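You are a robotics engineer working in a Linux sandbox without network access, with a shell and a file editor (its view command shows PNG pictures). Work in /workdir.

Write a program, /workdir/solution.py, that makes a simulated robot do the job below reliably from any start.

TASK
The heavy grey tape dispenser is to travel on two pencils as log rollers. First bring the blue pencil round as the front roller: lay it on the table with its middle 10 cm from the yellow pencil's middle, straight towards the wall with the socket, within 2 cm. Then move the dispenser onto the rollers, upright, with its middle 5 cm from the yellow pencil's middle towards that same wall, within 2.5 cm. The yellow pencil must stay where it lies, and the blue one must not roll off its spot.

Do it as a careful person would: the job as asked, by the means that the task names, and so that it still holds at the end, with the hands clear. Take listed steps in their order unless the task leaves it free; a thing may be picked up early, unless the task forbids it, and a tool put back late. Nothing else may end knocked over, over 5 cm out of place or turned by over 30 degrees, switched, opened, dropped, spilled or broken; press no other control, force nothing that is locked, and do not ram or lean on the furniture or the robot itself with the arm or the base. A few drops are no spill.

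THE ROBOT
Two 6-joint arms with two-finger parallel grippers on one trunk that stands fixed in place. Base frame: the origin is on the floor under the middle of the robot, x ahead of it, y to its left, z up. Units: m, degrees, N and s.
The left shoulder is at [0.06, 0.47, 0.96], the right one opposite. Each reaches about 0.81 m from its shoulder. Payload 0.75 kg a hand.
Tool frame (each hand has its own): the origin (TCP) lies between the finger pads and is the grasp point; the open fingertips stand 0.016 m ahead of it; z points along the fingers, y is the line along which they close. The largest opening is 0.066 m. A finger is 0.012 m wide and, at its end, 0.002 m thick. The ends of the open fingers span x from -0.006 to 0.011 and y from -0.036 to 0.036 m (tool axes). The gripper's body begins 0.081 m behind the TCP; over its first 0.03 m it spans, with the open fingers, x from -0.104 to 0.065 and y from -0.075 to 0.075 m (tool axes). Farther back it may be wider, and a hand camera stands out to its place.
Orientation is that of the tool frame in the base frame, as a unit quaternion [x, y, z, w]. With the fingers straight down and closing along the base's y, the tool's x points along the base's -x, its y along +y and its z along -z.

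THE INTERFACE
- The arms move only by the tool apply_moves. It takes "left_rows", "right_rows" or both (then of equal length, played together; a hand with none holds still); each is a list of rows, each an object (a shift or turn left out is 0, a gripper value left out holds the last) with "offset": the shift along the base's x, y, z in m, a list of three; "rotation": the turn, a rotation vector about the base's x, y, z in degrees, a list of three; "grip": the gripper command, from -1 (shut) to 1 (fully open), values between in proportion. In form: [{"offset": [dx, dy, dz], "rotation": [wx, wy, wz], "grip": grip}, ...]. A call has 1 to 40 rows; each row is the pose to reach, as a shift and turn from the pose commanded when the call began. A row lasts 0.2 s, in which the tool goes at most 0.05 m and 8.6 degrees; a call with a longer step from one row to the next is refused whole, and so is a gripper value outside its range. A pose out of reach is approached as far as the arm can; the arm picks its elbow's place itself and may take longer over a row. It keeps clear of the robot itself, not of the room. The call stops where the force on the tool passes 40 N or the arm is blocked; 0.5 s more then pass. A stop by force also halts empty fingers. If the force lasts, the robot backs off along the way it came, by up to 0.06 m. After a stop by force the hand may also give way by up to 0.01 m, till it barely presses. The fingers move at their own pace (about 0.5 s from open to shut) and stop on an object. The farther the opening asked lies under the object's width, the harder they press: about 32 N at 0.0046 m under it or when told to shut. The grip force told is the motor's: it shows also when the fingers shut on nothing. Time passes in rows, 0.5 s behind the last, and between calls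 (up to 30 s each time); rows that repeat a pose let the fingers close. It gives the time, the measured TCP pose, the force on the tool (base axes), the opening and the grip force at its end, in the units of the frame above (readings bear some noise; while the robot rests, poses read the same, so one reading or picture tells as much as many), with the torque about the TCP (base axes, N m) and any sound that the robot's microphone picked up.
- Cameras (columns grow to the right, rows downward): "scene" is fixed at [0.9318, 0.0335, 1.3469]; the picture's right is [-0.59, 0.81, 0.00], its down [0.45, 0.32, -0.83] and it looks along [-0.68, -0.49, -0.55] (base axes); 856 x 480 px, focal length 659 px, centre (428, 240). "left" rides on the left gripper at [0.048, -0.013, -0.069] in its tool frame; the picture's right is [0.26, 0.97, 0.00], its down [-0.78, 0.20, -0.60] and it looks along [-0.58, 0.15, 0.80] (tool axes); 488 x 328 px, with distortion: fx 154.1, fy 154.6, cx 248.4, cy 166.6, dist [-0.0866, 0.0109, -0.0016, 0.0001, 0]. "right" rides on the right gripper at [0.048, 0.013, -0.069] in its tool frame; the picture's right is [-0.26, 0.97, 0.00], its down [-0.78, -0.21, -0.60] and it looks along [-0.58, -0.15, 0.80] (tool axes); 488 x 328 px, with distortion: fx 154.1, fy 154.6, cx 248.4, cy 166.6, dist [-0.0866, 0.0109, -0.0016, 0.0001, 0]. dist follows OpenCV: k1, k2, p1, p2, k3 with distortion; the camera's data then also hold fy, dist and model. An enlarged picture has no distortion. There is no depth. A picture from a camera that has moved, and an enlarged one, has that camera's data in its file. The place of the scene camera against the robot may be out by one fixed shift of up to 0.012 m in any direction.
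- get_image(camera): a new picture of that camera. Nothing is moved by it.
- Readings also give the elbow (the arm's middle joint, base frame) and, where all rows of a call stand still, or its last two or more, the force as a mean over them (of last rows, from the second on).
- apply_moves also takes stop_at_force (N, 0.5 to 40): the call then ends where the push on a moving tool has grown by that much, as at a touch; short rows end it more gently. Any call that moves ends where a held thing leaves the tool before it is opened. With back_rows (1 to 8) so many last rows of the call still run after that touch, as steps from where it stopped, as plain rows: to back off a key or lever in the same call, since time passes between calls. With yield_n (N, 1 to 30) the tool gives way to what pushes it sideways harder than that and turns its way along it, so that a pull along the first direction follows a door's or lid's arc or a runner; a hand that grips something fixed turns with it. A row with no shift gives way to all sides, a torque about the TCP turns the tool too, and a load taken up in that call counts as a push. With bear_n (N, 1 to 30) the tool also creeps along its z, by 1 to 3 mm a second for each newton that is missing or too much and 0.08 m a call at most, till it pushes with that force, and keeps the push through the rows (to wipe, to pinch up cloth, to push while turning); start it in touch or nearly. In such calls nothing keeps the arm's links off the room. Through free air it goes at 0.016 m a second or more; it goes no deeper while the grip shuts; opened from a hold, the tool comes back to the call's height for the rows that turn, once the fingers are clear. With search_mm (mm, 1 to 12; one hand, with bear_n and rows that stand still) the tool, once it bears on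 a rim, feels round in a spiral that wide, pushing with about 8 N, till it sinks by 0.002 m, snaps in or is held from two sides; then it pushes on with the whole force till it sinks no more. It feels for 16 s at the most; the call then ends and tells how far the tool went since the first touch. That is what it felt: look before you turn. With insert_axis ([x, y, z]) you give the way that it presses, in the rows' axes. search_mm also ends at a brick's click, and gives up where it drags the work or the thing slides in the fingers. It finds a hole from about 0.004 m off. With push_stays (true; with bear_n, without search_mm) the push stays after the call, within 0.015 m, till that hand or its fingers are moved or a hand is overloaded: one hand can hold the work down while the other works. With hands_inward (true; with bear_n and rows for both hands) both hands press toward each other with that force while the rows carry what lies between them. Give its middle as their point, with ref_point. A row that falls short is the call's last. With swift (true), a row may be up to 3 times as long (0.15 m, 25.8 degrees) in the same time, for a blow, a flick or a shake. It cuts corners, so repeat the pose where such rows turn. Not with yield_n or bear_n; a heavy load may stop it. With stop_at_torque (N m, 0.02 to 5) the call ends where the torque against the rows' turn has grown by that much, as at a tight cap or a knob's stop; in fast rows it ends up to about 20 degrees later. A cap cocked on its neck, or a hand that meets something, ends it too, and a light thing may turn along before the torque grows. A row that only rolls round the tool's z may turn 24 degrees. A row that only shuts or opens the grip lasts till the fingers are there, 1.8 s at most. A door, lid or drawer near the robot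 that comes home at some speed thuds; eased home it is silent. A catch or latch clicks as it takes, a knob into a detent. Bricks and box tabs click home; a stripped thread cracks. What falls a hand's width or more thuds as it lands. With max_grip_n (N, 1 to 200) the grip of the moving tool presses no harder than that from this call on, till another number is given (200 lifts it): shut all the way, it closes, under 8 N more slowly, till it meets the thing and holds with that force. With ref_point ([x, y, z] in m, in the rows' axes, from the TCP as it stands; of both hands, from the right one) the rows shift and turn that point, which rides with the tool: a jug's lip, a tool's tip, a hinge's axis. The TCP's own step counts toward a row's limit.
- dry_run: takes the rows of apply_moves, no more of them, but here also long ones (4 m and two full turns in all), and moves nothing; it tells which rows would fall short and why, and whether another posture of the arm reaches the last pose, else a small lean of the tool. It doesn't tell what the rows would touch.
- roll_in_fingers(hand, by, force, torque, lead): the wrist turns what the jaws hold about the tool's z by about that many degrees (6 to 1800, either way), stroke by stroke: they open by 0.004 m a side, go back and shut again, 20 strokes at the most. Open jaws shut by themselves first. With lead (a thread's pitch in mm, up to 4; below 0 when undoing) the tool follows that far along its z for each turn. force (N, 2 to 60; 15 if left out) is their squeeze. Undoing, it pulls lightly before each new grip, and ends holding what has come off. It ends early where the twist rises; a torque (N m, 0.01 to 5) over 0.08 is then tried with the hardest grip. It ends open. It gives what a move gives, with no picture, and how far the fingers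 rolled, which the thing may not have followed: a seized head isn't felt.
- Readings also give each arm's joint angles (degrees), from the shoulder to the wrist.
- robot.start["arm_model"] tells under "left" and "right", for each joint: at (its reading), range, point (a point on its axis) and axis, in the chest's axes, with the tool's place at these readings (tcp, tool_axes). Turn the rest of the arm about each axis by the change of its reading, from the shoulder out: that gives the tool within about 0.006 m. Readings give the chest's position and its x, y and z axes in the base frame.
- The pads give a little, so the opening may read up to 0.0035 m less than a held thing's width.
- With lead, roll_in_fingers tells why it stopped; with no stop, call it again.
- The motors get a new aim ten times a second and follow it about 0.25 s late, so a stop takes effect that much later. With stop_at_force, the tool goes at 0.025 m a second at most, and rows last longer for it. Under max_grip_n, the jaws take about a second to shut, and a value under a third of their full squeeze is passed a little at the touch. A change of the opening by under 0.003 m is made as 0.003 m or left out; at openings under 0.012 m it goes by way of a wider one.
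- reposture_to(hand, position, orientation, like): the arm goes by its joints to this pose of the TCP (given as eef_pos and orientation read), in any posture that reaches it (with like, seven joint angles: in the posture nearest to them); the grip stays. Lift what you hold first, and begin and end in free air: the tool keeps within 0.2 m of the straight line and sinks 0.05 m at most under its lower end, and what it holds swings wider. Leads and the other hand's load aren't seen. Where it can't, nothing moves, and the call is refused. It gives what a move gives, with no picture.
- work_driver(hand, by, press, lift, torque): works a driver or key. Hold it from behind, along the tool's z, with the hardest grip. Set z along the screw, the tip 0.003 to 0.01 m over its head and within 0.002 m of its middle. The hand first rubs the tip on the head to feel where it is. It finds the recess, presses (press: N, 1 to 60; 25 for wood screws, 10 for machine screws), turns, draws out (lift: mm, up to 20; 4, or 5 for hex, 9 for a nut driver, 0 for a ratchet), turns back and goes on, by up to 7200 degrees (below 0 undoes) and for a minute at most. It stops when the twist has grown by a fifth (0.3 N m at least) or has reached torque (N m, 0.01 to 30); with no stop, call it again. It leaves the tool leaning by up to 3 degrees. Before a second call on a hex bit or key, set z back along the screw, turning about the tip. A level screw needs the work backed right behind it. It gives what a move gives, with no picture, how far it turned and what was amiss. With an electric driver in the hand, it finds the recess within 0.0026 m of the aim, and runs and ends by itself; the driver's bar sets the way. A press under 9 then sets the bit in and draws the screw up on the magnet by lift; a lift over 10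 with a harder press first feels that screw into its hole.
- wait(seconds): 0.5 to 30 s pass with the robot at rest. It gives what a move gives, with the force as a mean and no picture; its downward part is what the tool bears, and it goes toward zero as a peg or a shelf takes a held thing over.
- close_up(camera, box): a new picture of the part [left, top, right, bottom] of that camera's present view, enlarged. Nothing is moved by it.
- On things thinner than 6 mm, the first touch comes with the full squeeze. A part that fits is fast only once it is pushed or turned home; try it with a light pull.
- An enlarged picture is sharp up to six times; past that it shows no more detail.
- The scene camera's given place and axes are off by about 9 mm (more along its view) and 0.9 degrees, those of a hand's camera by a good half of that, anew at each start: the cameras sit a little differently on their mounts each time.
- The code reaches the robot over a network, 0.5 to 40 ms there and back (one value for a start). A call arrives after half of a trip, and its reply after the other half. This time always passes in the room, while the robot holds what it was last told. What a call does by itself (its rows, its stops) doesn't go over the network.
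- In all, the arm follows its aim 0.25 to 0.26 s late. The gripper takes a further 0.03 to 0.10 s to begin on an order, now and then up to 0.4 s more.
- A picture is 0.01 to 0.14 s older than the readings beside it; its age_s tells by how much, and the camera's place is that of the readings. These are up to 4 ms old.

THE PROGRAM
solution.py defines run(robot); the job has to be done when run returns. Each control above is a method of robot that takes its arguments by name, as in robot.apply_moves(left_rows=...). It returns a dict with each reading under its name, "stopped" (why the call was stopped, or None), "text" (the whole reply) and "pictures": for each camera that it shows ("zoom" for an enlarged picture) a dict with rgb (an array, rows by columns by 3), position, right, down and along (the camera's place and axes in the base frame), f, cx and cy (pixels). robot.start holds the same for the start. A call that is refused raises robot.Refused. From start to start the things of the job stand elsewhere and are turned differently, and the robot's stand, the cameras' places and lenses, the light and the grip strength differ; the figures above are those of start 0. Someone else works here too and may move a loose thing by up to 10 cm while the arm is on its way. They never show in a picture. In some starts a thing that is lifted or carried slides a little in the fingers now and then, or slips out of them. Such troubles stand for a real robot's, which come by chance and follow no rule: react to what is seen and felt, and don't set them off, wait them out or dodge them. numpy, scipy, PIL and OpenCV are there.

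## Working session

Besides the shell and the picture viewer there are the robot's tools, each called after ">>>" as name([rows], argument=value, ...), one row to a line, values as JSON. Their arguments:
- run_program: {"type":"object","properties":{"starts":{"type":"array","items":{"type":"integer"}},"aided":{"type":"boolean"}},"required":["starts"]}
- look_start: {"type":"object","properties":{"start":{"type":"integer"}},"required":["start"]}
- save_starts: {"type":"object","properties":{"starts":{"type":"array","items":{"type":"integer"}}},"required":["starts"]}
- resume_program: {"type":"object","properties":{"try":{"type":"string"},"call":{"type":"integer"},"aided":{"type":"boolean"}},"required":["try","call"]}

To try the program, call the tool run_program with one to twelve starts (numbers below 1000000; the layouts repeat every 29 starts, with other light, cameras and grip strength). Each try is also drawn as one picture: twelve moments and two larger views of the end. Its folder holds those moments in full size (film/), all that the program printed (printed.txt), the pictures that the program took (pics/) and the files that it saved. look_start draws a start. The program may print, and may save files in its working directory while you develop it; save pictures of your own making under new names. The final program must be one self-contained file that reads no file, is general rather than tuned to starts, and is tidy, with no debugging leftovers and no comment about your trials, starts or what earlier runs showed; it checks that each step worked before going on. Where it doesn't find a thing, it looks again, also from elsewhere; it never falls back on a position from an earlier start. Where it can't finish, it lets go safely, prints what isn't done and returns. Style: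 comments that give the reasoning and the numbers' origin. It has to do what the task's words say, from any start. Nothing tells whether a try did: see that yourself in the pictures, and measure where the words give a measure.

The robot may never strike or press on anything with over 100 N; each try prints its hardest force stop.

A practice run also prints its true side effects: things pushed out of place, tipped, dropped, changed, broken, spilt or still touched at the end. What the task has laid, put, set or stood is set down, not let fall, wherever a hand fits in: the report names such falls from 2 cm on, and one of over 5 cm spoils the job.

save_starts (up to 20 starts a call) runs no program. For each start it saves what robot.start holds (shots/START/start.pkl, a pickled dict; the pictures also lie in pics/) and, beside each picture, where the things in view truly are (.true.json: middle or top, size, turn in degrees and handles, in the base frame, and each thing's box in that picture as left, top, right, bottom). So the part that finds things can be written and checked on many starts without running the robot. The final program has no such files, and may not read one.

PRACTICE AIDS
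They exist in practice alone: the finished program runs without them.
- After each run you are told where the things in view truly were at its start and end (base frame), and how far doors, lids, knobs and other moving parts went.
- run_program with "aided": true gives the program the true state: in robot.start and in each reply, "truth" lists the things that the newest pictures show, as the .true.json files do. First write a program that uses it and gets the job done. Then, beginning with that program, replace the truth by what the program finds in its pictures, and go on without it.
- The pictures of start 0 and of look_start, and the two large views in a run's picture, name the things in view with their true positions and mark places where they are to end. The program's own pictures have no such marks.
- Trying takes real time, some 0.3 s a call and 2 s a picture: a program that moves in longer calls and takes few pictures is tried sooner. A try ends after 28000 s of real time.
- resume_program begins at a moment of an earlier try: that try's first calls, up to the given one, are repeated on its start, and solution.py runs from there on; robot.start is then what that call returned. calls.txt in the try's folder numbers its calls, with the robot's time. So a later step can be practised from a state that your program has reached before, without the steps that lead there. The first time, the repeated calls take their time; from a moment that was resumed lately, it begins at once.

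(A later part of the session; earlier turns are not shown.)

```bash
cd /workdir && cat src/f_kin.py src/g_belief.py
```

```text
# ---------------------------------------------------------------------------- kinematics

JOINTS = [0, 1, 3, 4, 5, 6]  # the readings list seven joints, of which the third is fixed


class Kinematics:
    """Joint angles (radians) to tool pose and back, from the robot's own arm model."""

    def __init__(self, start, side):
        model = start["arm_model"][side]
        chest = pose_of(np.transpose(start["chest axes"]), start["chest position"])
        self.at = np.array(model["at"])[JOINTS] * DEG
        self.limits = np.array(model["range"])[JOINTS] * DEG
        self.points = carry(chest, model["point"])[JOINTS]
        self.axes = unit(np.array(model["axis"])[JOINTS]) @ chest[:3, :3].T
        axes = Rotation.from_matrix(np.transpose(model["tool_axes"])).as_matrix()
        self.tool = chest @ pose_of(axes, model["tcp"])

    def chain(self, angles):
        """The tool's pose, and a point and the axis of each joint."""
        moved, points, axes = np.eye(4), [], []
        for point, axis, angle in zip(self.points, self.axes, angles - self.at):
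            points.append(carry(moved, point))
            axes.append(moved[:3, :3] @ axis)
            rotation = turn(axis * angle)
            moved = moved @ pose_of(rotation, point - rotation @ point)
        return moved @ self.tool, np.array(points), np.array(axes)

    def forward(self, angles):
        return self.chain(angles)[0]

    def jacobian(self, angles):
        tool, points, axes = self.chain(angles)
        return np.c_[np.cross(axes, tool[:3, 3] - points), axes].T

    def solve(self, pose, angles):
        """Joint angles near the given ones that put the tool at a pose, or None."""
        for _ in range(60):
            gap = between(self.forward(angles), pose)
            if np.abs(gap).max() < 1e-5:
                return angles
            jacobian = self.jacobian(angles)
            step = np.linalg.solve(jacobian.T @ jacobian + 1e-5 * np.eye(6), jacobian.T @ gap)
            angles = angles + step / max(1, np.abs(step).max() / 0.3)
        return None


# ---------------------------------------------------------------------------- belief

class Belief:
    """A Kalman filter over the things' places and the errors of the cameras and arms.

    The hands are out by degrees and the scene camera by centimetres, while the open fingers
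    clear the dispenser by 4 mm a side. Seeing the same things from several places sorts that out.
    """

    # Spreads from the robot's data. The joints' offsets are fixed; the flex drifts with posture.
    SCENE = np.repeat([12 * MM, 0.8 * DEG], 3)
    MOUNT = np.repeat([4 * MM, 0.5 * DEG], 3)
    OFFSETS = np.array([0.6, 0.6, 0.8, 2, 2, 2]) * DEG
    FLEX = np.repeat([2.5 * MM, 0.6 * DEG], 3)
    # A place is x, y, yaw, height and two tilts. At first all things lie flat on the table;
    # one that has fallen may lie on a pencil, 7 mm up on one side.
    FLAT = np.array([0.3, 0.3, 1, 0.3 * MM, 0.2 * DEG, 0.2 * DEG])
    ASKEW = np.array([0.3, 0.3, 1, 4 * MM, 3 * DEG, 2 * DEG])

    def __init__(self):
        spreads = {"scene": self.SCENE, **dict.fromkeys((*THINGS, "home"), self.FLAT)}
        for side in SIDES:
            spreads.update({(side, "mount"): self.MOUNT, (side, "offsets"): self.OFFSETS,
                            (side, "flex"): self.FLEX})
        ends = np.cumsum([len(spread) for spread in spreads.values()])
        self.part = {key: slice(end - len(spreads[key]), end) for key, end in zip(spreads, ends)}
        self.mean = np.zeros(ends[-1])
        self.cov = np.diag(np.concatenate(list(spreads.values())) ** 2)
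        self.known = set()

    def __getitem__(self, key):
        return self.mean[self.part[key]]

    def place(self, name):
        return on_table(*self[name][:4]) @ pose_of(turn([*self[name][4:], 0]), 0)

    def loosen(self, key, spread, kept=1.0):
        """Keep a share of what is known of one part, and add fresh doubt."""
        part = self.part[key]
        self.mean[part] *= kept
        self.cov[part] *= kept
        self.cov[:, part] *= kept
        self.cov[part, part] += np.diag(np.square(spread))

    def put(self, name, pose, spread):
        self.loosen(name, spread, kept=0)
        self[name][:4] = *pose[:2, 3], yaw_of(pose), np.clip(pose[2, 3] - TABLE_Z, 0, ROLLER_HEIGHT)

    def mark_home(self):
        """Remember where the yellow pencil lies, with all that its place depends on."""
        yellow, home = self.part["yellow"], self.part["home"]
        self.mean[home] = self.mean[yellow]
        self.cov[home] = self.cov[yellow]
        self.cov[:, home] = self.cov[:, yellow]
        self.loosen("home", np.full(6, 0.1 * MM))

    def arm_moved(self, side, way):
        kept = np.exp(-way / 0.4)  # half the arm's length makes a quite different posture
        self.loosen((side, "flex"), self.FLEX * np.sqrt(1 - kept ** 2), kept)

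    def update(self, misfit):
        """Take in a measurement, given as misfits under this belief, unless it contradicts it."""
        prior, root = self.mean, np.linalg.cholesky(self.cov)

        def costs(step):
            self.mean = prior + root @ step
            return np.r_[step, softened(misfit())]

        fit = least_squares(costs, np.zeros(len(prior)), ftol=1e-3, xtol=1e-3)
        # Chance gives each misfit a share of up to 1; a further 16 is four sigmas.
        agrees = 2 * fit.cost < 16 + 0.5 * (len(fit.fun) - len(prior))
        self.last = (2 * fit.cost, fit.x @ fit.x, len(fit.fun) - len(prior))  #DEV
        self.mean = prior + root @ fit.x if agrees else prior
        if agrees:
            self.cov = root @ np.linalg.inv(fit.jac.T @ fit.jac) @ root.T
        return agrees

    def take(self, name, sighting, camera_pose, beyond_doubt):
        """Take in a sighting. A thing that is seen beyond doubt, but elsewhere, has been moved."""
        def misfit():
            return sighting.misfit(inverse(camera_pose()) @ self.place(name))

        if name in self.known and self.update(misfit):
            return True
        if not beyond_doubt:
            return False
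        before = self.mean.copy(), self.cov.copy()
        note("reset", name, getattr(self, "last", None))  #DEV
        self.put(name, on_table(*sighting.pose[:2, 3], yaw_of(sighting.pose)),
                 self.ASKEW if name in self.known else self.FLAT)
        if self.update(misfit):
            self.known.add(name)
            return True
        self.mean, self.cov = before
        return False
```

```bash
cd /workdir && cat src/h_arm.py src/i_eyes.py
```

```text
# ---------------------------------------------------------------------------- arms

FULL_OPENING = 66 * MM


class Arm:
    """Moves one hand to where it truly should be, against the friction of its soft joints."""

    # How far each joint trails its command while it turns. The commands lead by that much.
    FRICTION = np.array([0.16, 0.9, 0.32, 0.4, 0.16, 0.12]) * DEG
    STIFFNESS = np.array([140, 140, 230, 40, 40, 40])  # N m a radian
    # From shoulder to wrist. The straighter the arm, the more of the joints' friction reads as
    # force on the tool; these limits keep that under the 40 N stop.
    STRAIGHT, STRETCH, WORKING_STRETCH = 0.606, 0.590, 0.578
    # With the dispenser farther out than this, the shoulder holds it up but can't raise it.
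    HEAVING_RADIUS = 0.52

    def __init__(self, robot, side, belief):
        self.robot, self.side, self.belief = robot, side, belief
        self.kinematics = Kinematics(robot.start, side)
        self.shoulder = self.kinematics.points[1]
        self.wrist = carry(inverse(self.kinematics.tool), self.kinematics.points[4])
        self.lead = np.zeros(6)
        self.strain = np.zeros(6)  # how much farther the command lies where the hand presses
        self.read(robot.start)

    def read(self, reply):
        side = self.side
        self.told = pose_of(Rotation.from_quat(reply[f"{side}_orientation"]).as_matrix(),
                            reply[f"{side}_eef_pos"])
        rounded = np.array(reply[f"{side}_joint angles"])[JOINTS] * DEG
        exact = self.kinematics.solve(self.told, rounded)
        self.angles = rounded if exact is None else exact
        self.opening = reply[f"{side}_gripper_width"]

    def tool(self, angles=None):
        """The true pose of the tool, as far as it is known."""
        angles = (self.angles if angles is None else angles) + self.belief[self.side, "offsets"]
        return nudged(self.kinematics.forward(angles), self.belief[self.side, "flex"])

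    def angles_for(self, tool, near):
        """The readings at which the tool is truly at a pose, or as near as the arm stretches."""
        tool = nudged(tool, -self.belief[self.side, "flex"])
        beyond = max(self.stretch(tool) - self.STRETCH, 0)
        tool = shifted(tool, beyond * unit(self.shoulder - carry(tool, self.wrist)))
        offsets = self.belief[self.side, "offsets"]
        angles = self.kinematics.solve(tool, near + offsets)
        return None if angles is None else angles - offsets

    def stretch(self, tool):
        return np.linalg.norm(carry(tool, self.wrist) - self.shoulder)

    def outward(self, pose):
        return unit((pose[:3, 3] - self.shoulder) * [1, 1, 0])

    def reaches(self, tool, stretch=STRETCH):
        """Whether a pose keeps the elbow bent, and leaves the joints room for their lead."""
        angles = self.angles_for(tool, self.angles) if self.stretch(tool) <= stretch else None
        low, high = self.kinematics.limits.T
        return angles is not None and np.minimum(angles - low, high - angles).min() > 2.5 * DEG

    def laden(self, tool, before, most_tilt, spare=0.0):
        """A pose, tilted about its TCP as little as lets the laden arm get there; or None.

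        Each degree brings the wrist 3 mm nearer where the arm is too short, or leaves it 3 mm
        farther out where the shoulder can't rise from the pose before.
        """
        def upper_arm_slope(wrists):  # the upper arm and the forearm are equally long
            lengths = np.linalg.norm(wrists, axis=-1)
            return np.arcsin(wrists[..., 2] / lengths) + np.arccos(np.minimum(lengths / self.STRAIGHT, 1))

        tilts = sorted(np.linspace(-most_tilt, most_tilt, 201), key=abs)
        turns = np.outer(tilts, np.cross(self.outward(tool), UP))
        wrists = Rotation.from_rotvec(turns).apply(tool[:3, :3] @ self.wrist) + tool[:3, 3] - self.shoulder
        fit = np.linalg.norm(wrists, axis=1) < self.WORKING_STRETCH
        # The weight of hand and load acts about midway between the wrist and the TCP.
        radius = (carry(before, self.wrist / 2) - self.shoulder) @ self.outward(before)
        if radius + spare > self.HEAVING_RADIUS:
            fit &= upper_arm_slope(wrists) <= upper_arm_slope(carry(before, self.wrist) - self.shoulder)
        return nudged(tool, np.r_[0, 0, 0, turns[fit.argmax()]]) if fit.any() else None

    def go(self, target, pace=25 * MM, opening=None, pressing=False):
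        """Move to a pose by at most pace a row; gives what is left of the way (base axes)."""
        angles, lead, commands = self.angles + self.strain, self.lead, []
        start = self.tool(angles)
        gap = between(start, target)
        # The limits of a row are 50 mm and 8.6 degrees; a change of lead takes up the rest.
        count = int(max(np.linalg.norm(gap[:3]) / pace, np.linalg.norm(gap[3:]) / (5 * DEG))) + 1
        for share in np.arange(1, count + 1) / count:
            # The wrist goes straight, so all poses between two that are in reach are in reach.
            rotation = turn(share * gap[3:]) @ start[:3, :3]
            wrist = (1 - share) * carry(start, self.wrist) + share * carry(target, self.wrist)
            then = self.angles_for(pose_of(rotation, wrist - rotation @ self.wrist), angles)
            if then is None:
                raise Setback(f"a pose is out of the {self.side} arm's reach")
            # The lead builds up over a short way, so that a tiny correction doesn't flip it.
            lead = np.clip(lead + 3 * (then - angles), -self.FRICTION, self.FRICTION)
            angles = then
            commands.append(angles + lead)
        self.send(commands + commands[-1:], lead, opening)
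        if pressing:
            self.strain = angles - self.angles
        left = target[:3, 3] - self.tool()[:3, 3]
        note("go", self.side, target[:3, 3], "left", left / MM)  #DEV
        return left

    def grip(self, opening):
        """Move the fingers, and stand still till they are there (up to 1 s with their delay)."""
        strain = self.strain
        self.send([self.angles + self.lead + strain] * 4, self.lead, opening)
        self.strain = strain

    def relax(self, load=0.0):
        """Stop pressing: bring the command back to the hand, and as far above as a load (N) will sag."""
        sag = load * self.kinematics.jacobian(self.angles)[2] / self.STIFFNESS
        self.send([self.angles, self.angles + sag], np.zeros(6), None)

    def send(self, commands, lead, opening):
        before = self.tool()
        poses = [self.kinematics.forward(q) for q in [self.angles + self.lead + self.strain, *commands]]
        self.lead, self.strain = lead, np.zeros(6)
        stopped = None
        while len(poses) > 1 and not stopped:
            rows = [{"offset": step[:3].tolist(), "rotation": (step[3:] / DEG).tolist()}
                    for step in (between(poses[0], pose) for pose in poses[1:41])]
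            if opening is not None:
                rows[0]["grip"] = float(np.clip(2 * opening / FULL_OPENING - 1, -1, 1))
            reply = self.robot.apply_moves(**{f"{self.side}_rows": rows})
            self.read(reply)
            poses, stopped = poses[40:], reply["stopped"]
        way = between(before, self.tool())
        self.belief.arm_moved(self.side, np.linalg.norm(way * np.repeat([1, 0.2], 3)))
        if stopped:
            self.lead = np.zeros(6)
            raise Setback(f"the {self.side} arm stopped: {stopped}")

    def touch_down(self, landing, clear, press):
        """Feel down to a pose, from clear above it, till the hand falls short by press."""
        self.go(shifted(landing, UP * clear), pace=10 * MM)
        # The arm is a spring of about 1.6 N a mm, so a step adds 5 N at most.
        for height in np.arange(clear - 3 * MM, -25 * MM, -3 * MM):
            if -self.go(shifted(landing, UP * height), pressing=True)[2] > press:
                return self.tool()[2, 3] - landing[2, 3]
        raise Setback("nothing was felt where the table should be")


# ---------------------------------------------------------------------------- looking

SIZES = {"dispenser": DISPENSER_SIZE,
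         **dict.fromkeys(("yellow", "blue"), 2 * np.array([PENCIL_HALF, PENCIL_RADIUS, PENCIL_RADIUS]))}


class Eyes:
    """Takes pictures and feeds what they show to the belief. It moves nothing."""

    def __init__(self, robot, belief, arms):
        self.robot, self.belief, self.arms = robot, belief, arms
        self.mounts = {side: inverse(arm.told) @ told_pose(robot.start["pictures"][side])
                       for side, arm in arms.items()}
        self.first = {camera: View(picture, self.camera_pose(camera, picture)())
                      for camera, picture in robot.start["pictures"].items()}
        self.fingertips_seen = dict.fromkeys(SIDES, 0)

    def mount(self, side):
        return self.mounts[side] @ small_pose(self.belief[side, "mount"])

    def camera_pose(self, camera, picture):
        """A function that gives the camera's true pose for this picture, under the belief."""
        told = told_pose(picture)
        if camera == "scene":
            return lambda: nudged(told, self.belief["scene"])
        # The arm creeps a little after a move; the picture's own data tell where it had got to.
        arm = self.arms[camera]
        angles = arm.kinematics.solve(told @ inverse(self.mounts[camera]), arm.angles)
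        return lambda: arm.tool(angles) @ self.mount(camera)

    def close_up(self, camera, points):
        """An enlarged picture of the box around some points; None if they are out of view."""
        view = self.first[camera]
        if camera != "scene":
            view.pose = self.arms[camera].tool() @ self.mount(camera)
        size = np.array(view.logs.shape[1::-1])
        middle, pixels = view.pixels(points.mean(0)), view.pixels(points)
        if (middle < 0).any() or (middle > size).any():
            return None
        box = np.r_[np.maximum(pixels.min(0), 0), np.minimum(pixels.max(0) + 1, size)]
        try:
            return self.robot.close_up(camera=camera, box=box.astype(int).tolist())["pictures"]["zoom"]
        except self.robot.Refused:
            return None

    def spot(self, name, camera, pose, margin):
        """Look for a thing within a margin around a pose; tells whether it was seen."""
        for again in (False, True):
            half = SIZES[name] / 2 + margin
            picture = self.close_up(camera, carry(pose, [
                (x * half[0], y * half[1], z) for x in (-1, 1) for y in (-1, 1) for z in (0, SIZES[name][2])]))
            if picture is None:
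                return False
            camera_pose = self.camera_pose(camera, picture)
            view = View(picture, camera_pose())
            if name == "dispenser":
                sighting = (find_dispenser(view, pose[:3, 3], margin + 0.05, pose[2, 3] - TABLE_Z)
                            or trace_dispenser(view, pose))
            else:
                sighting = find_pencil(view, name, pose[:3, 3], margin + 0.12)
            taken = sighting is not None and self.belief.take(
                name, sighting, camera_pose, sighting.whole or again and name in self.belief.known)
            note_sight(self, name, camera, view, pose, margin, sighting, taken)  #DEV
            if taken or sighting is None:
                return taken
            pose, margin = sighting.pose, 0.04  # a part of it shows somewhere new: look there
        return False

    def see(self, name, camera):
        """Look at a thing where it was, then as far round as somebody may have moved it."""
        place = self.belief.place(name)
        return self.spot(name, camera, place, 0.03) or self.spot(name, camera, place, 0.12)

    def see_fingertips(self, side):
        """Learn how the camera sits on the hand. Two pictures with wood behind the tips will do."""
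        if self.fingertips_seen[side] >= 2:
            return
        picture = self.robot.get_image(camera=side)["pictures"][side]
        sighting = find_fingertips(View(picture, self.mount(side)), np.eye(4), self.arms[side].opening)
        SIGHTS.append(dict(n=watch.n, name="tips", pic=picture, cam=self.mount(side), opening=self.arms[side].opening, got=sighting is not None))  #DEV
        if sighting and self.belief.update(lambda: sighting.misfit(inverse(self.mount(side)))):
            self.fingertips_seen[side] += 1
        note("tips", side, sighting is not None, self.fingertips_seen[side], self.belief[side, "mount"] / np.repeat([MM, DEG], 3), self.belief.last)  #DEV

    def tape_in_hand(self, side, hold):
        picture = self.robot.get_image(camera=side)["pictures"][side]
        SIGHTS.append(dict(n=watch.n, name="tape", pic=picture, cam=hold @ self.mount(side)))  #DEV
        return tape_line(View(picture, hold @ self.mount(side)))
```

```bash
cd /workdir && cat src/j_job.py
```

```text
# ---------------------------------------------------------------------------- the job

AHEAD = {"yellow": 0.0, "blue": 0.10, "dispenser": 0.05}  # towards the wall, from the task
CARRY_HEIGHT = 30 * MM  # clears the rollers with a sagging load, and is no height to fall from
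WEIGHT = 6.0  # of the dispenser (N), which is most of a hand's payload
LEG = 12 * MM  # the dispenser goes no farther than this between two checks of the hold
CLEAR = 85 * MM  # drawn back so far from a hold, the fingertips are above the roll of tape


def hold_on(name, lean, flip):
    """The tool's pose in the frame of a thing held by its middle. It leans about the jaws' line."""
    rotation = turn(UP * flip) @ turn([0, -lean, 0]) @ FINGERS_DOWN
    if name == "dispenser":
        # The flanks are 39 mm high there. A leaning hand holds a little higher and nearer to
        # the cutter, which then passes 1 cm under the hand's camera.
        return pose_of(rotation, (UP * 24 + np.array([-15, 0, 10]) * np.sin(lean)) * MM)
    # The fingertips' ends, 11 mm wide about tool x = 2.5 mm, stand on the table by a corner.
    return pose_of(rotation, UP * 5.5 * MM * abs(np.sin(lean)) - rotation @ [2.5 * MM, 0, TIP_AHEAD])


def aloft(place):
    return on_table(*place[:2, 3], yaw_of(place), CARRY_HEIGHT)


def route(start, end, leg):
    """Poses along the straight way, both ends included, at most a leg and 25 degrees apart."""
    way = between(start, end)
    legs = int(max(np.linalg.norm(way[:3]) / leg, np.linalg.norm(way[3:]) / (25 * DEG))) + 1
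    return [nudged(start, share * way) for share in np.linspace(0, 1, legs + 1)]


def conceded(goal, arm, hold):
    """The dispenser's goal, slid along the rollers and turned a little if the arm is too short.

    A millimetre of sliding, a degree of turning and a degree of tilt (see Arm.laden) together
    bring a leaning hand's wrist 5.5 mm nearer; so each of them stays small.
    """
    share = np.clip((arm.stretch(aloft(goal) @ hold) - arm.WORKING_STRETCH) / (5.5 * MM), 0, 8)
    ahead, aside = np.sign(arm.outward(goal) @ goal[:3, :2])
    return goal @ pose_of(turn(UP * ahead * aside * share * DEG), [0, -aside * share * MM, 0])


def gap_to(dispenser, points):
    """The least distance from the dispenser's footprint to some points."""
    outside = np.abs(carry(inverse(dispenser), points))[..., :2] - DISPENSER_SIZE[:2] / 2
    return np.linalg.norm(np.maximum(outside, 0), axis=-1).min()


def pencil_line(pose):
    return carry(pose, np.outer(np.linspace(-1, 1, 44), [PENCIL_HALF, 0, 0]))


class Job:
    def __init__(self, robot):
        self.robot, self.belief = robot, Belief()
        self.arms = {side: Arm(robot, side, self.belief) for side in SIDES}
        self.eyes = Eyes(robot, self.belief, self.arms)
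        self.parked = set()
        self.arm = None  # the one that is over the table
        self.held = None  # the name of what it holds, and the hold
        self.unchecked = set()  # things that may have moved since they were last seen
        self.home_is_fixed = False
        self.lost_sight = False

    # ------------------------------------------------------------------------ finding things

    def use(self, arm):
        """Give the table to one arm, or to none: the others wait high before their shoulders."""
        for other in self.arms.values():
            if other is not arm and other not in self.parked:
                self.arm = other
                other.go(pose_of(FINGERS_DOWN, other.shoulder + [0.24, 0, 0.09]))
                self.parked.add(other)
        self.parked.discard(arm)
        self.arm = arm

    def vantage(self, arm, place, distance=0.2):
        """A pose that looks down on a place, lengthwise, leaning outward if it must; or None."""
        outward = arm.outward(place)
        upright = turn(UP * (yaw_of(place) + np.pi * (place[:3, 0] @ outward < 0))) @ FINGERS_DOWN
        for lean in np.arange(0, 41, 4) * DEG:
            pose = backed(pose_of(turn(np.cross(outward, UP) * lean) @ upright, place[:3, 3]), distance)
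            if arm.reaches(pose):
                return pose
        return None

    def arms_by_nearness(self, place):
        return sorted(self.arms.values(), key=lambda arm: np.linalg.norm(place[:3, 3] - arm.shoulder))

    def search(self, name, around):
        """Look for a thing ever farther from a place: by the scene camera, then from the hands."""
        steps = [(x, y, 0) for x in (0, -0.15, 0.15) for y in (0, -0.15, 0.15, -0.3, 0.3)]
        spots = [shifted(around, step) for step in sorted(steps, key=np.linalg.norm)]
        spots = [spot for spot in spots if in_work_space(spot[:3, 3])]
        if any(self.eyes.spot(name, "scene", spot, 0.12) for spot in spots):
            return
        for spot in spots:
            for arm in self.arms_by_nearness(spot):
                pose = self.vantage(arm, spot, 0.27)
                if pose is not None:
                    self.use(arm)
                    arm.go(pose)
                    if self.eyes.spot(name, arm.side, spot, 0.12) or self.eyes.spot(name, "scene", spot, 0.12):
                        return
        raise Setback(f"the {name} is nowhere to be seen")

    def find_all(self):
        """The first pictures give hints; each thing is then seen whole in a picture of its own."""
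        hands = np.mean([arm.tool()[:2, 3] for arm in self.arms.values()], axis=0)
        self.use(None)
        picture = self.robot.get_image(camera="scene")["pictures"]["scene"]
        views = [View(picture, self.eyes.camera_pose("scene", picture)()), self.eyes.first["scene"]]
        hints = {}
        for name in THINGS:
            for view in views:
                middle, radius = np.array([0.5, 0, TABLE_Z]), 1.1  # all that the arms reach
                hint = (find_dispenser(view, middle, radius) if name == "dispenser"
                        else find_pencil(view, name, middle, radius))
                if hint:
                    hints[name] = on_table(*hint.pose[:2, 3], yaw_of(hint.pose))
                    if self.eyes.spot(name, "scene", hints[name], 0.04):
                        break
        for name in sorted(THINGS, key=lambda name: name not in hints):
            if name not in self.belief.known:
                others = [self.belief.place(other) for other in THINGS if other in self.belief.known]
                self.search(name, others[0] if others else hints.get(name, on_table(*hands, 0)))

    def inspect(self, name, arm=None):
        """Measure a thing from above, and tick off the others that show where they were."""
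        before = {other: self.belief.place(other) for other in THINGS}
        if arm is None:  # beyond 0.7 m, the arm that is already there would look too flatly
            near = self.arm and np.linalg.norm((before[name][:3, 3] - self.arm.shoulder)[:2]) < 0.7
            arm = self.arm if near else self.arms_by_nearness(before[name])[0]
        pose, seen = self.vantage(arm, before[name]), []
        if pose is not None:
            self.use(arm)
            arm.go(pose, opening=FULL_OPENING)
            self.eyes.see_fingertips(arm.side)
            seen = [other for other in THINGS if self.eyes.see(other, arm.side)]
        for other in seen:
            self.unchecked.discard(other)
            if distance_on_table(before[other], self.belief.place(other)) > 12 * MM:
                self.unchecked.add(other)  # to be confirmed from straight above its new place
        if name not in seen:
            self.search(name, before[name])
            self.unchecked.discard(name)

    # ------------------------------------------------------------------------ planning

    def goal(self, name):
        """Where a thing belongs, turned the nearer way round."""
        if not self.home_is_fixed:
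            self.belief.mark_home()
        home = self.belief.place("home")
        wall = wrapped(yaw_of(home) + np.pi / 2, np.pi)
        yaw, height = (wall, ROLLER_HEIGHT) if name == "dispenser" else (wall + np.pi / 2, 0)
        now = yaw_of(self.belief.place(name))
        middle = home[:3, 3] + AHEAD[name] * turn(UP * wall)[:, 0]
        return on_table(*middle[:2], now + wrapped(yaw - now, np.pi), height)

    def siding(self):
        """A place for the dispenser 15 mm off the yellow pencil's end, on the side it came from."""
        aside = self.dispenser_side * (PENCIL_HALF + 15 * MM + DISPENSER_SIZE[1] / 2)
        middle = carry(self.belief.place("home"), [aside, 0, 0])
        return on_table(*middle[:2], yaw_of(self.goal("dispenser")))

    def holds(self, name, goal, leans):
        """Each arm and hold, the most upright first, with which a thing can be taken."""
        place = self.belief.place(name)
        for lean in leans:
            for arm in self.arms_by_nearness(place):
                # The hand's camera looks outward, and the fingers lean that way.
                outward = sum(pose[:3, 0] @ arm.outward(pose) for pose in (place, goal))
                hold = hold_on(name, lean * DEG, np.pi * (outward < 0))
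                if self.can_work(arm, place @ hold):
                    note("try", name, arm.side, lean)  #DEV
                    yield arm, hold

    @staticmethod
    def can_work(arm, tool):
        return arm.reaches(tool, arm.WORKING_STRETCH + MM) and arm.reaches(backed(tool, CLEAR))

    def can_carry(self, arm, hold, goal, most_tilt):
        """Whether an arm gets the dispenser from where it stands to a goal through the air."""
        place = self.belief.place("dispenser")
        tool = place @ hold
        for pose in route(aloft(place), aloft(conceded(goal, arm, hold)), LEG):
            tool = arm.laden(pose @ hold, tool, most_tilt, spare=15 * MM)
            if tool is None:
                return False
        return self.can_work(arm, shifted(tool, goal[:3, 3] - aloft(goal)[:3, 3]))

    # ------------------------------------------------------------------------ handling

    def approach(self, name, hold, distances, opening):
        """Come down on a thing in stages, looking at it anew at each; gives the pose to hold it at."""
        arm, planned = self.arm, self.belief.place(name)
        for distance in distances:
            arm.go(backed(self.belief.place(name) @ hold, distance), 15 * MM, opening)
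            self.eyes.see_fingertips(arm.side)
            if not (self.eyes.see(name, arm.side) or self.eyes.see(name, "scene") or self.lost_sight):
                # If it is still there when seen from higher up, it was only hard to see from here.
                self.lost_sight = True
                raise Setback(f"the {name} is no longer under the hand")
            if distance_on_table(planned, self.belief.place(name)) > 15 * MM:
                raise Setback(f"the {name} has been moved")
        self.lost_sight = False
        return self.belief.place(name) @ hold

    def pick_pencil(self, name, hold):
        tool = self.approach(name, hold, (0.09, 0.04), opening=30 * MM)
        early = self.arm.touch_down(tool, clear=8 * MM, press=4 * MM)
        note("touch", early / MM)  #DEV
        self.arm.relax()
        self.shut_on(name, hold)

    def pick_dispenser(self, hold):
        arm = self.arm
        tool = self.approach("dispenser", hold, (0.12, CLEAR, 0.06), FULL_OPENING)
        # The fingertips pass the flanks' upper edges 32 mm before the hold; centre them above that.
        for distance in np.array([50, 46, 43, 40]) * MM:
            left = arm.go(backed(tool, distance), pace=5 * MM)
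            if abs(left @ tool[:3, 1]) < 1.2 * MM:
                break
        for distance in np.array([30, 20, 10, 0]) * MM:
            left = arm.go(backed(tool, distance), pace=5 * MM)
            if left @ tool[:3, 2] > 8 * MM:
                raise Setback("a finger came down on the dispenser")
        self.shut_on("dispenser", hold)

    def shut_on(self, name, hold):
        self.held = name, hold
        self.arm.grip(0)
        self.check_hold()

    def holding(self):
        # The opening reads up to 3.5 mm under a held thing's width.
        return -5 * MM < self.arm.opening - SIZES[self.held[0]][1] < 3 * MM

    def check_hold(self):
        if not self.holding():
            raise Setback(f"the {self.held[0]} is not in the fingers")

    def take(self, name, arm, hold):
        """Get hold of a thing; False if things aren't where the plan took them to be."""
        note("plan", name, arm.side, np.arccos(-hold[2, 2]) / DEG)  #DEV
        self.inspect(name, arm)
        if self.arm is not arm or self.unchecked:
            return False
        if name == "dispenser":
            self.home_is_fixed = True
            self.unchecked.update(THINGS)
            self.pick_dispenser(hold)
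        else:
            self.unchecked.add(name)
            self.pick_pencil(name, hold)
        return True

    def carry_pencil(self, goal):
        name, hold = self.held
        for pose in route(aloft(self.belief.place(name)), aloft(goal), 40 * MM):
            self.arm.go(pose @ hold, pace=10 * MM)
            self.check_hold()
        self.set_down(goal @ hold)

    def carry_dispenser(self, goal):
        """Carry it low and in short legs, watching that it doesn't sink onto the pencils."""
        arm, (name, hold) = self.arm, self.held
        first = self.eyes.tape_in_hand(arm.side, hold)
        place = self.belief.place(name)
        arm.relax(WEIGHT)
        # Straight up first, since it may stand askew on a pencil.
        for pose in (pose_of(place[:3, :3], aloft(place)[:3, 3]), *route(aloft(place), aloft(goal), LEG)):
            tool = arm.laden(pose @ self.held[1], arm.tool(), most_tilt=12 * DEG)
            if tool is None:
                raise Setback("the dispenser is too heavy so far out")
            note("tilt", np.linalg.norm(between(tool, pose @ hold)[3:]) / DEG)  #DEV
            arm.go(tool, pace=6 * MM)
            self.check_hold()
            if first is None: self.eyes.tape_in_hand(arm.side, hold)  #DEV
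            if first is not None:
                now = self.eyes.tape_in_hand(arm.side, hold)
                sunk, swung = (np.inf, 0) if now is None else first - now
                note("slid", np.array([sunk / MM, swung / DEG]))  #DEV
                if sunk > 18 * MM or abs(swung) > 20 * DEG:
                    raise Setback("the dispenser is sliding out of the fingers")
                if sunk > 3 * MM:
                    self.held = name, shifted(hold, UP * sunk)
        self.set_down(shifted(tool, goal[:3, 3] - aloft(goal)[:3, 3]))

    def drag_dispenser(self, goal):
        """Slide it over the table, which takes the half of its weight that the shoulder can't."""
        arm, (name, hold) = self.arm, self.held
        arm.relax(WEIGHT / 2)
        for pose in route(self.belief.place(name), goal, 2 * LEG)[1:]:
            arm.go(pose @ hold, pace=4 * MM, pressing=True)
            self.check_hold()
        self.set_down(goal @ hold)

    def set_down(self, landing):
        """Lower what is held till the table or the rollers bear it, and let go."""
        name, hold = self.held
        # The hand falls 8 mm short once most of the dispenser's weight has come off it.
        early = self.arm.touch_down(landing, clear=self.arm.tool()[2, 3] - landing[2, 3] - 6 * MM,
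                                    press=(8 if name == "dispenser" else 5) * MM)
        note("touch", early / MM)  #DEV
        self.let_go((landing @ inverse(hold))[2, 3])

    def let_go(self, level):
        arm, (name, hold) = self.arm, self.held
        arm.relax()
        place = arm.tool() @ inverse(hold)
        place[2, 3] = level
        self.belief.put(name, place, [8 * MM, 8 * MM, 4 * DEG, *Belief.ASKEW[3:]])
        arm.grip(SIZES[name][1] + 16 * MM)
        self.held = None
        if name == "dispenser":
            for roller in ("yellow", "blue"):
                self.belief.loosen(roller, [3 * MM, 3 * MM, 2 * DEG, 0, 0, 0])

    def clear_hand(self):
        """Put down what the hand may still hold, and draw it back, slowly at first."""
        if self.held and self.holding():
            tool = self.arm.tool()
            self.set_down(shifted(tool, UP * (TABLE_Z - (tool @ inverse(self.held[1]))[2, 3])))
        elif self.held:
            self.let_go(TABLE_Z)
        if self.arm:
            tool = self.arm.tool()
            # Back along the fingers, but never sideways against what stands between them.
            sideways = unit(tool[:3, 1] * [1, 1, 0])
            back = sideways * (tool[:3, 2] @ sideways) - tool[:3, 2]
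            for distance, pace in np.array([(15, 6), (40, 9), (80, 14), (140, 22)]) * MM:
                if self.arm.tool()[2, 3] < TABLE_Z + 0.14:
                    self.arm.go(shifted(tool, back * distance), pace)

    def off(self, name):
        return distance_on_table(self.belief.place(name), self.goal(name))

    def in_place(self, name):
        place, goal = self.belief.place(name), self.goal(name)
        # Well inside the task's 20 and 25 mm, as a place is seen to within some 4 mm.
        allowed = {"yellow": 12, "blue": 14 if self.home_is_fixed else 9, "dispenser": 17}[name] * MM
        if name == "dispenser":
            rollers = carry(inverse(place), [self.belief.place(roller)[:3, 3] for roller in ("yellow", "blue")])
            if np.abs(rollers[:, 0]).max() > DISPENSER_SIZE[0] / 2 - 2 * BEVEL:
                return False
        return distance_on_table(place, goal) < allowed and abs(wrapped(yaw_of(place) - yaw_of(goal))) < 15 * DEG

    def lay(self, name):
        """Take a pencil to its goal; a dispenser that is in its way goes aside first."""
        goal = self.goal(name)
        way = [pencil_line(pose) for pose in route(self.belief.place(name), goal, LEG)]
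        if gap_to(self.belief.place("dispenser"), way) < 4 * MM:
            self.shift_dispenser(self.siding)
            return
        for arm, hold in self.holds(name, goal, range(0, 41, 4)):
            if self.can_work(arm, goal @ hold):
                if self.take(name, arm, hold):
                    self.carry_pencil(self.goal(name))
                return
        raise Setback(f"the {name} pencil is out of reach")

    def shift_dispenser(self, goal_of):
        """Take it towards the place that goal_of gives, which follows what is seen meanwhile."""
        goal = goal_of()
        # Level if that can be done. Past 28 degrees of lean the camera comes close to the cutter.
        for leans, most_tilt in ((range(0, 29, 4), 0), (range(28, 37, 4), 8 * DEG)):
            for arm, hold in self.holds("dispenser", goal, leans):
                if self.can_carry(arm, hold, goal, most_tilt):
                    if self.take("dispenser", arm, hold):
                        self.carry_dispenser(conceded(goal_of(), arm, hold))
                    return
        # It stands too far out to be lifted inward, so it is first drawn nearer.
        way = route(self.belief.place("dispenser"), self.siding(), LEG)
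        pencils = [pencil_line(self.belief.place(name)) for name in ("yellow", "blue")]
        if len(way) > 2 and all(gap_to(pose, pencils) > 4 * MM for pose in way):
            for arm, hold in self.holds("dispenser", goal, range(28, 45, 4)):
                if self.can_work(arm, way[-1] @ hold):
                    if self.take("dispenser", arm, hold):
                        self.drag_dispenser(self.siding())
                    return
        raise Setback("the dispenser is out of reach")

    def step(self):
        """Do the first thing that is still to be done; tells whether there was none."""
        self.clear_hand()
        if len(self.belief.known) < len(THINGS):
            self.find_all()
            self.unchecked.add("blue")
            self.dispenser_side = np.sign(carry(inverse(self.belief.place("yellow")), self.belief.place("dispenser")[:3, 3])[0])
        for name in 2 * ("dispenser", "blue", "yellow"):
            if name in self.unchecked:
                self.inspect(name)
        note("STATE", np.array([self.off(n) for n in THINGS]) / MM)  #DEV
        if not self.in_place("yellow"):
            self.lay("yellow")
        elif not self.in_place("blue"):
            self.lay("blue")
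        elif not self.in_place("dispenser"):
            self.shift_dispenser(lambda: self.goal("dispenser"))
        else:
            return True
        return False


def run(robot):
    robot = watch(robot)  #DEV
    job = Job(robot)
    watch.job = job  #DEV
    done = False
    for _ in range(12):
        try:
            done = job.step()
        except (Setback, robot.Refused) as trouble:
            pass
            note("SETBACK", trouble)  #DEV
        if done:
            break
    job.clear_hand()
    job.use(None)
    print("done" if done else "not done")
    finish(job)  #DEV
```

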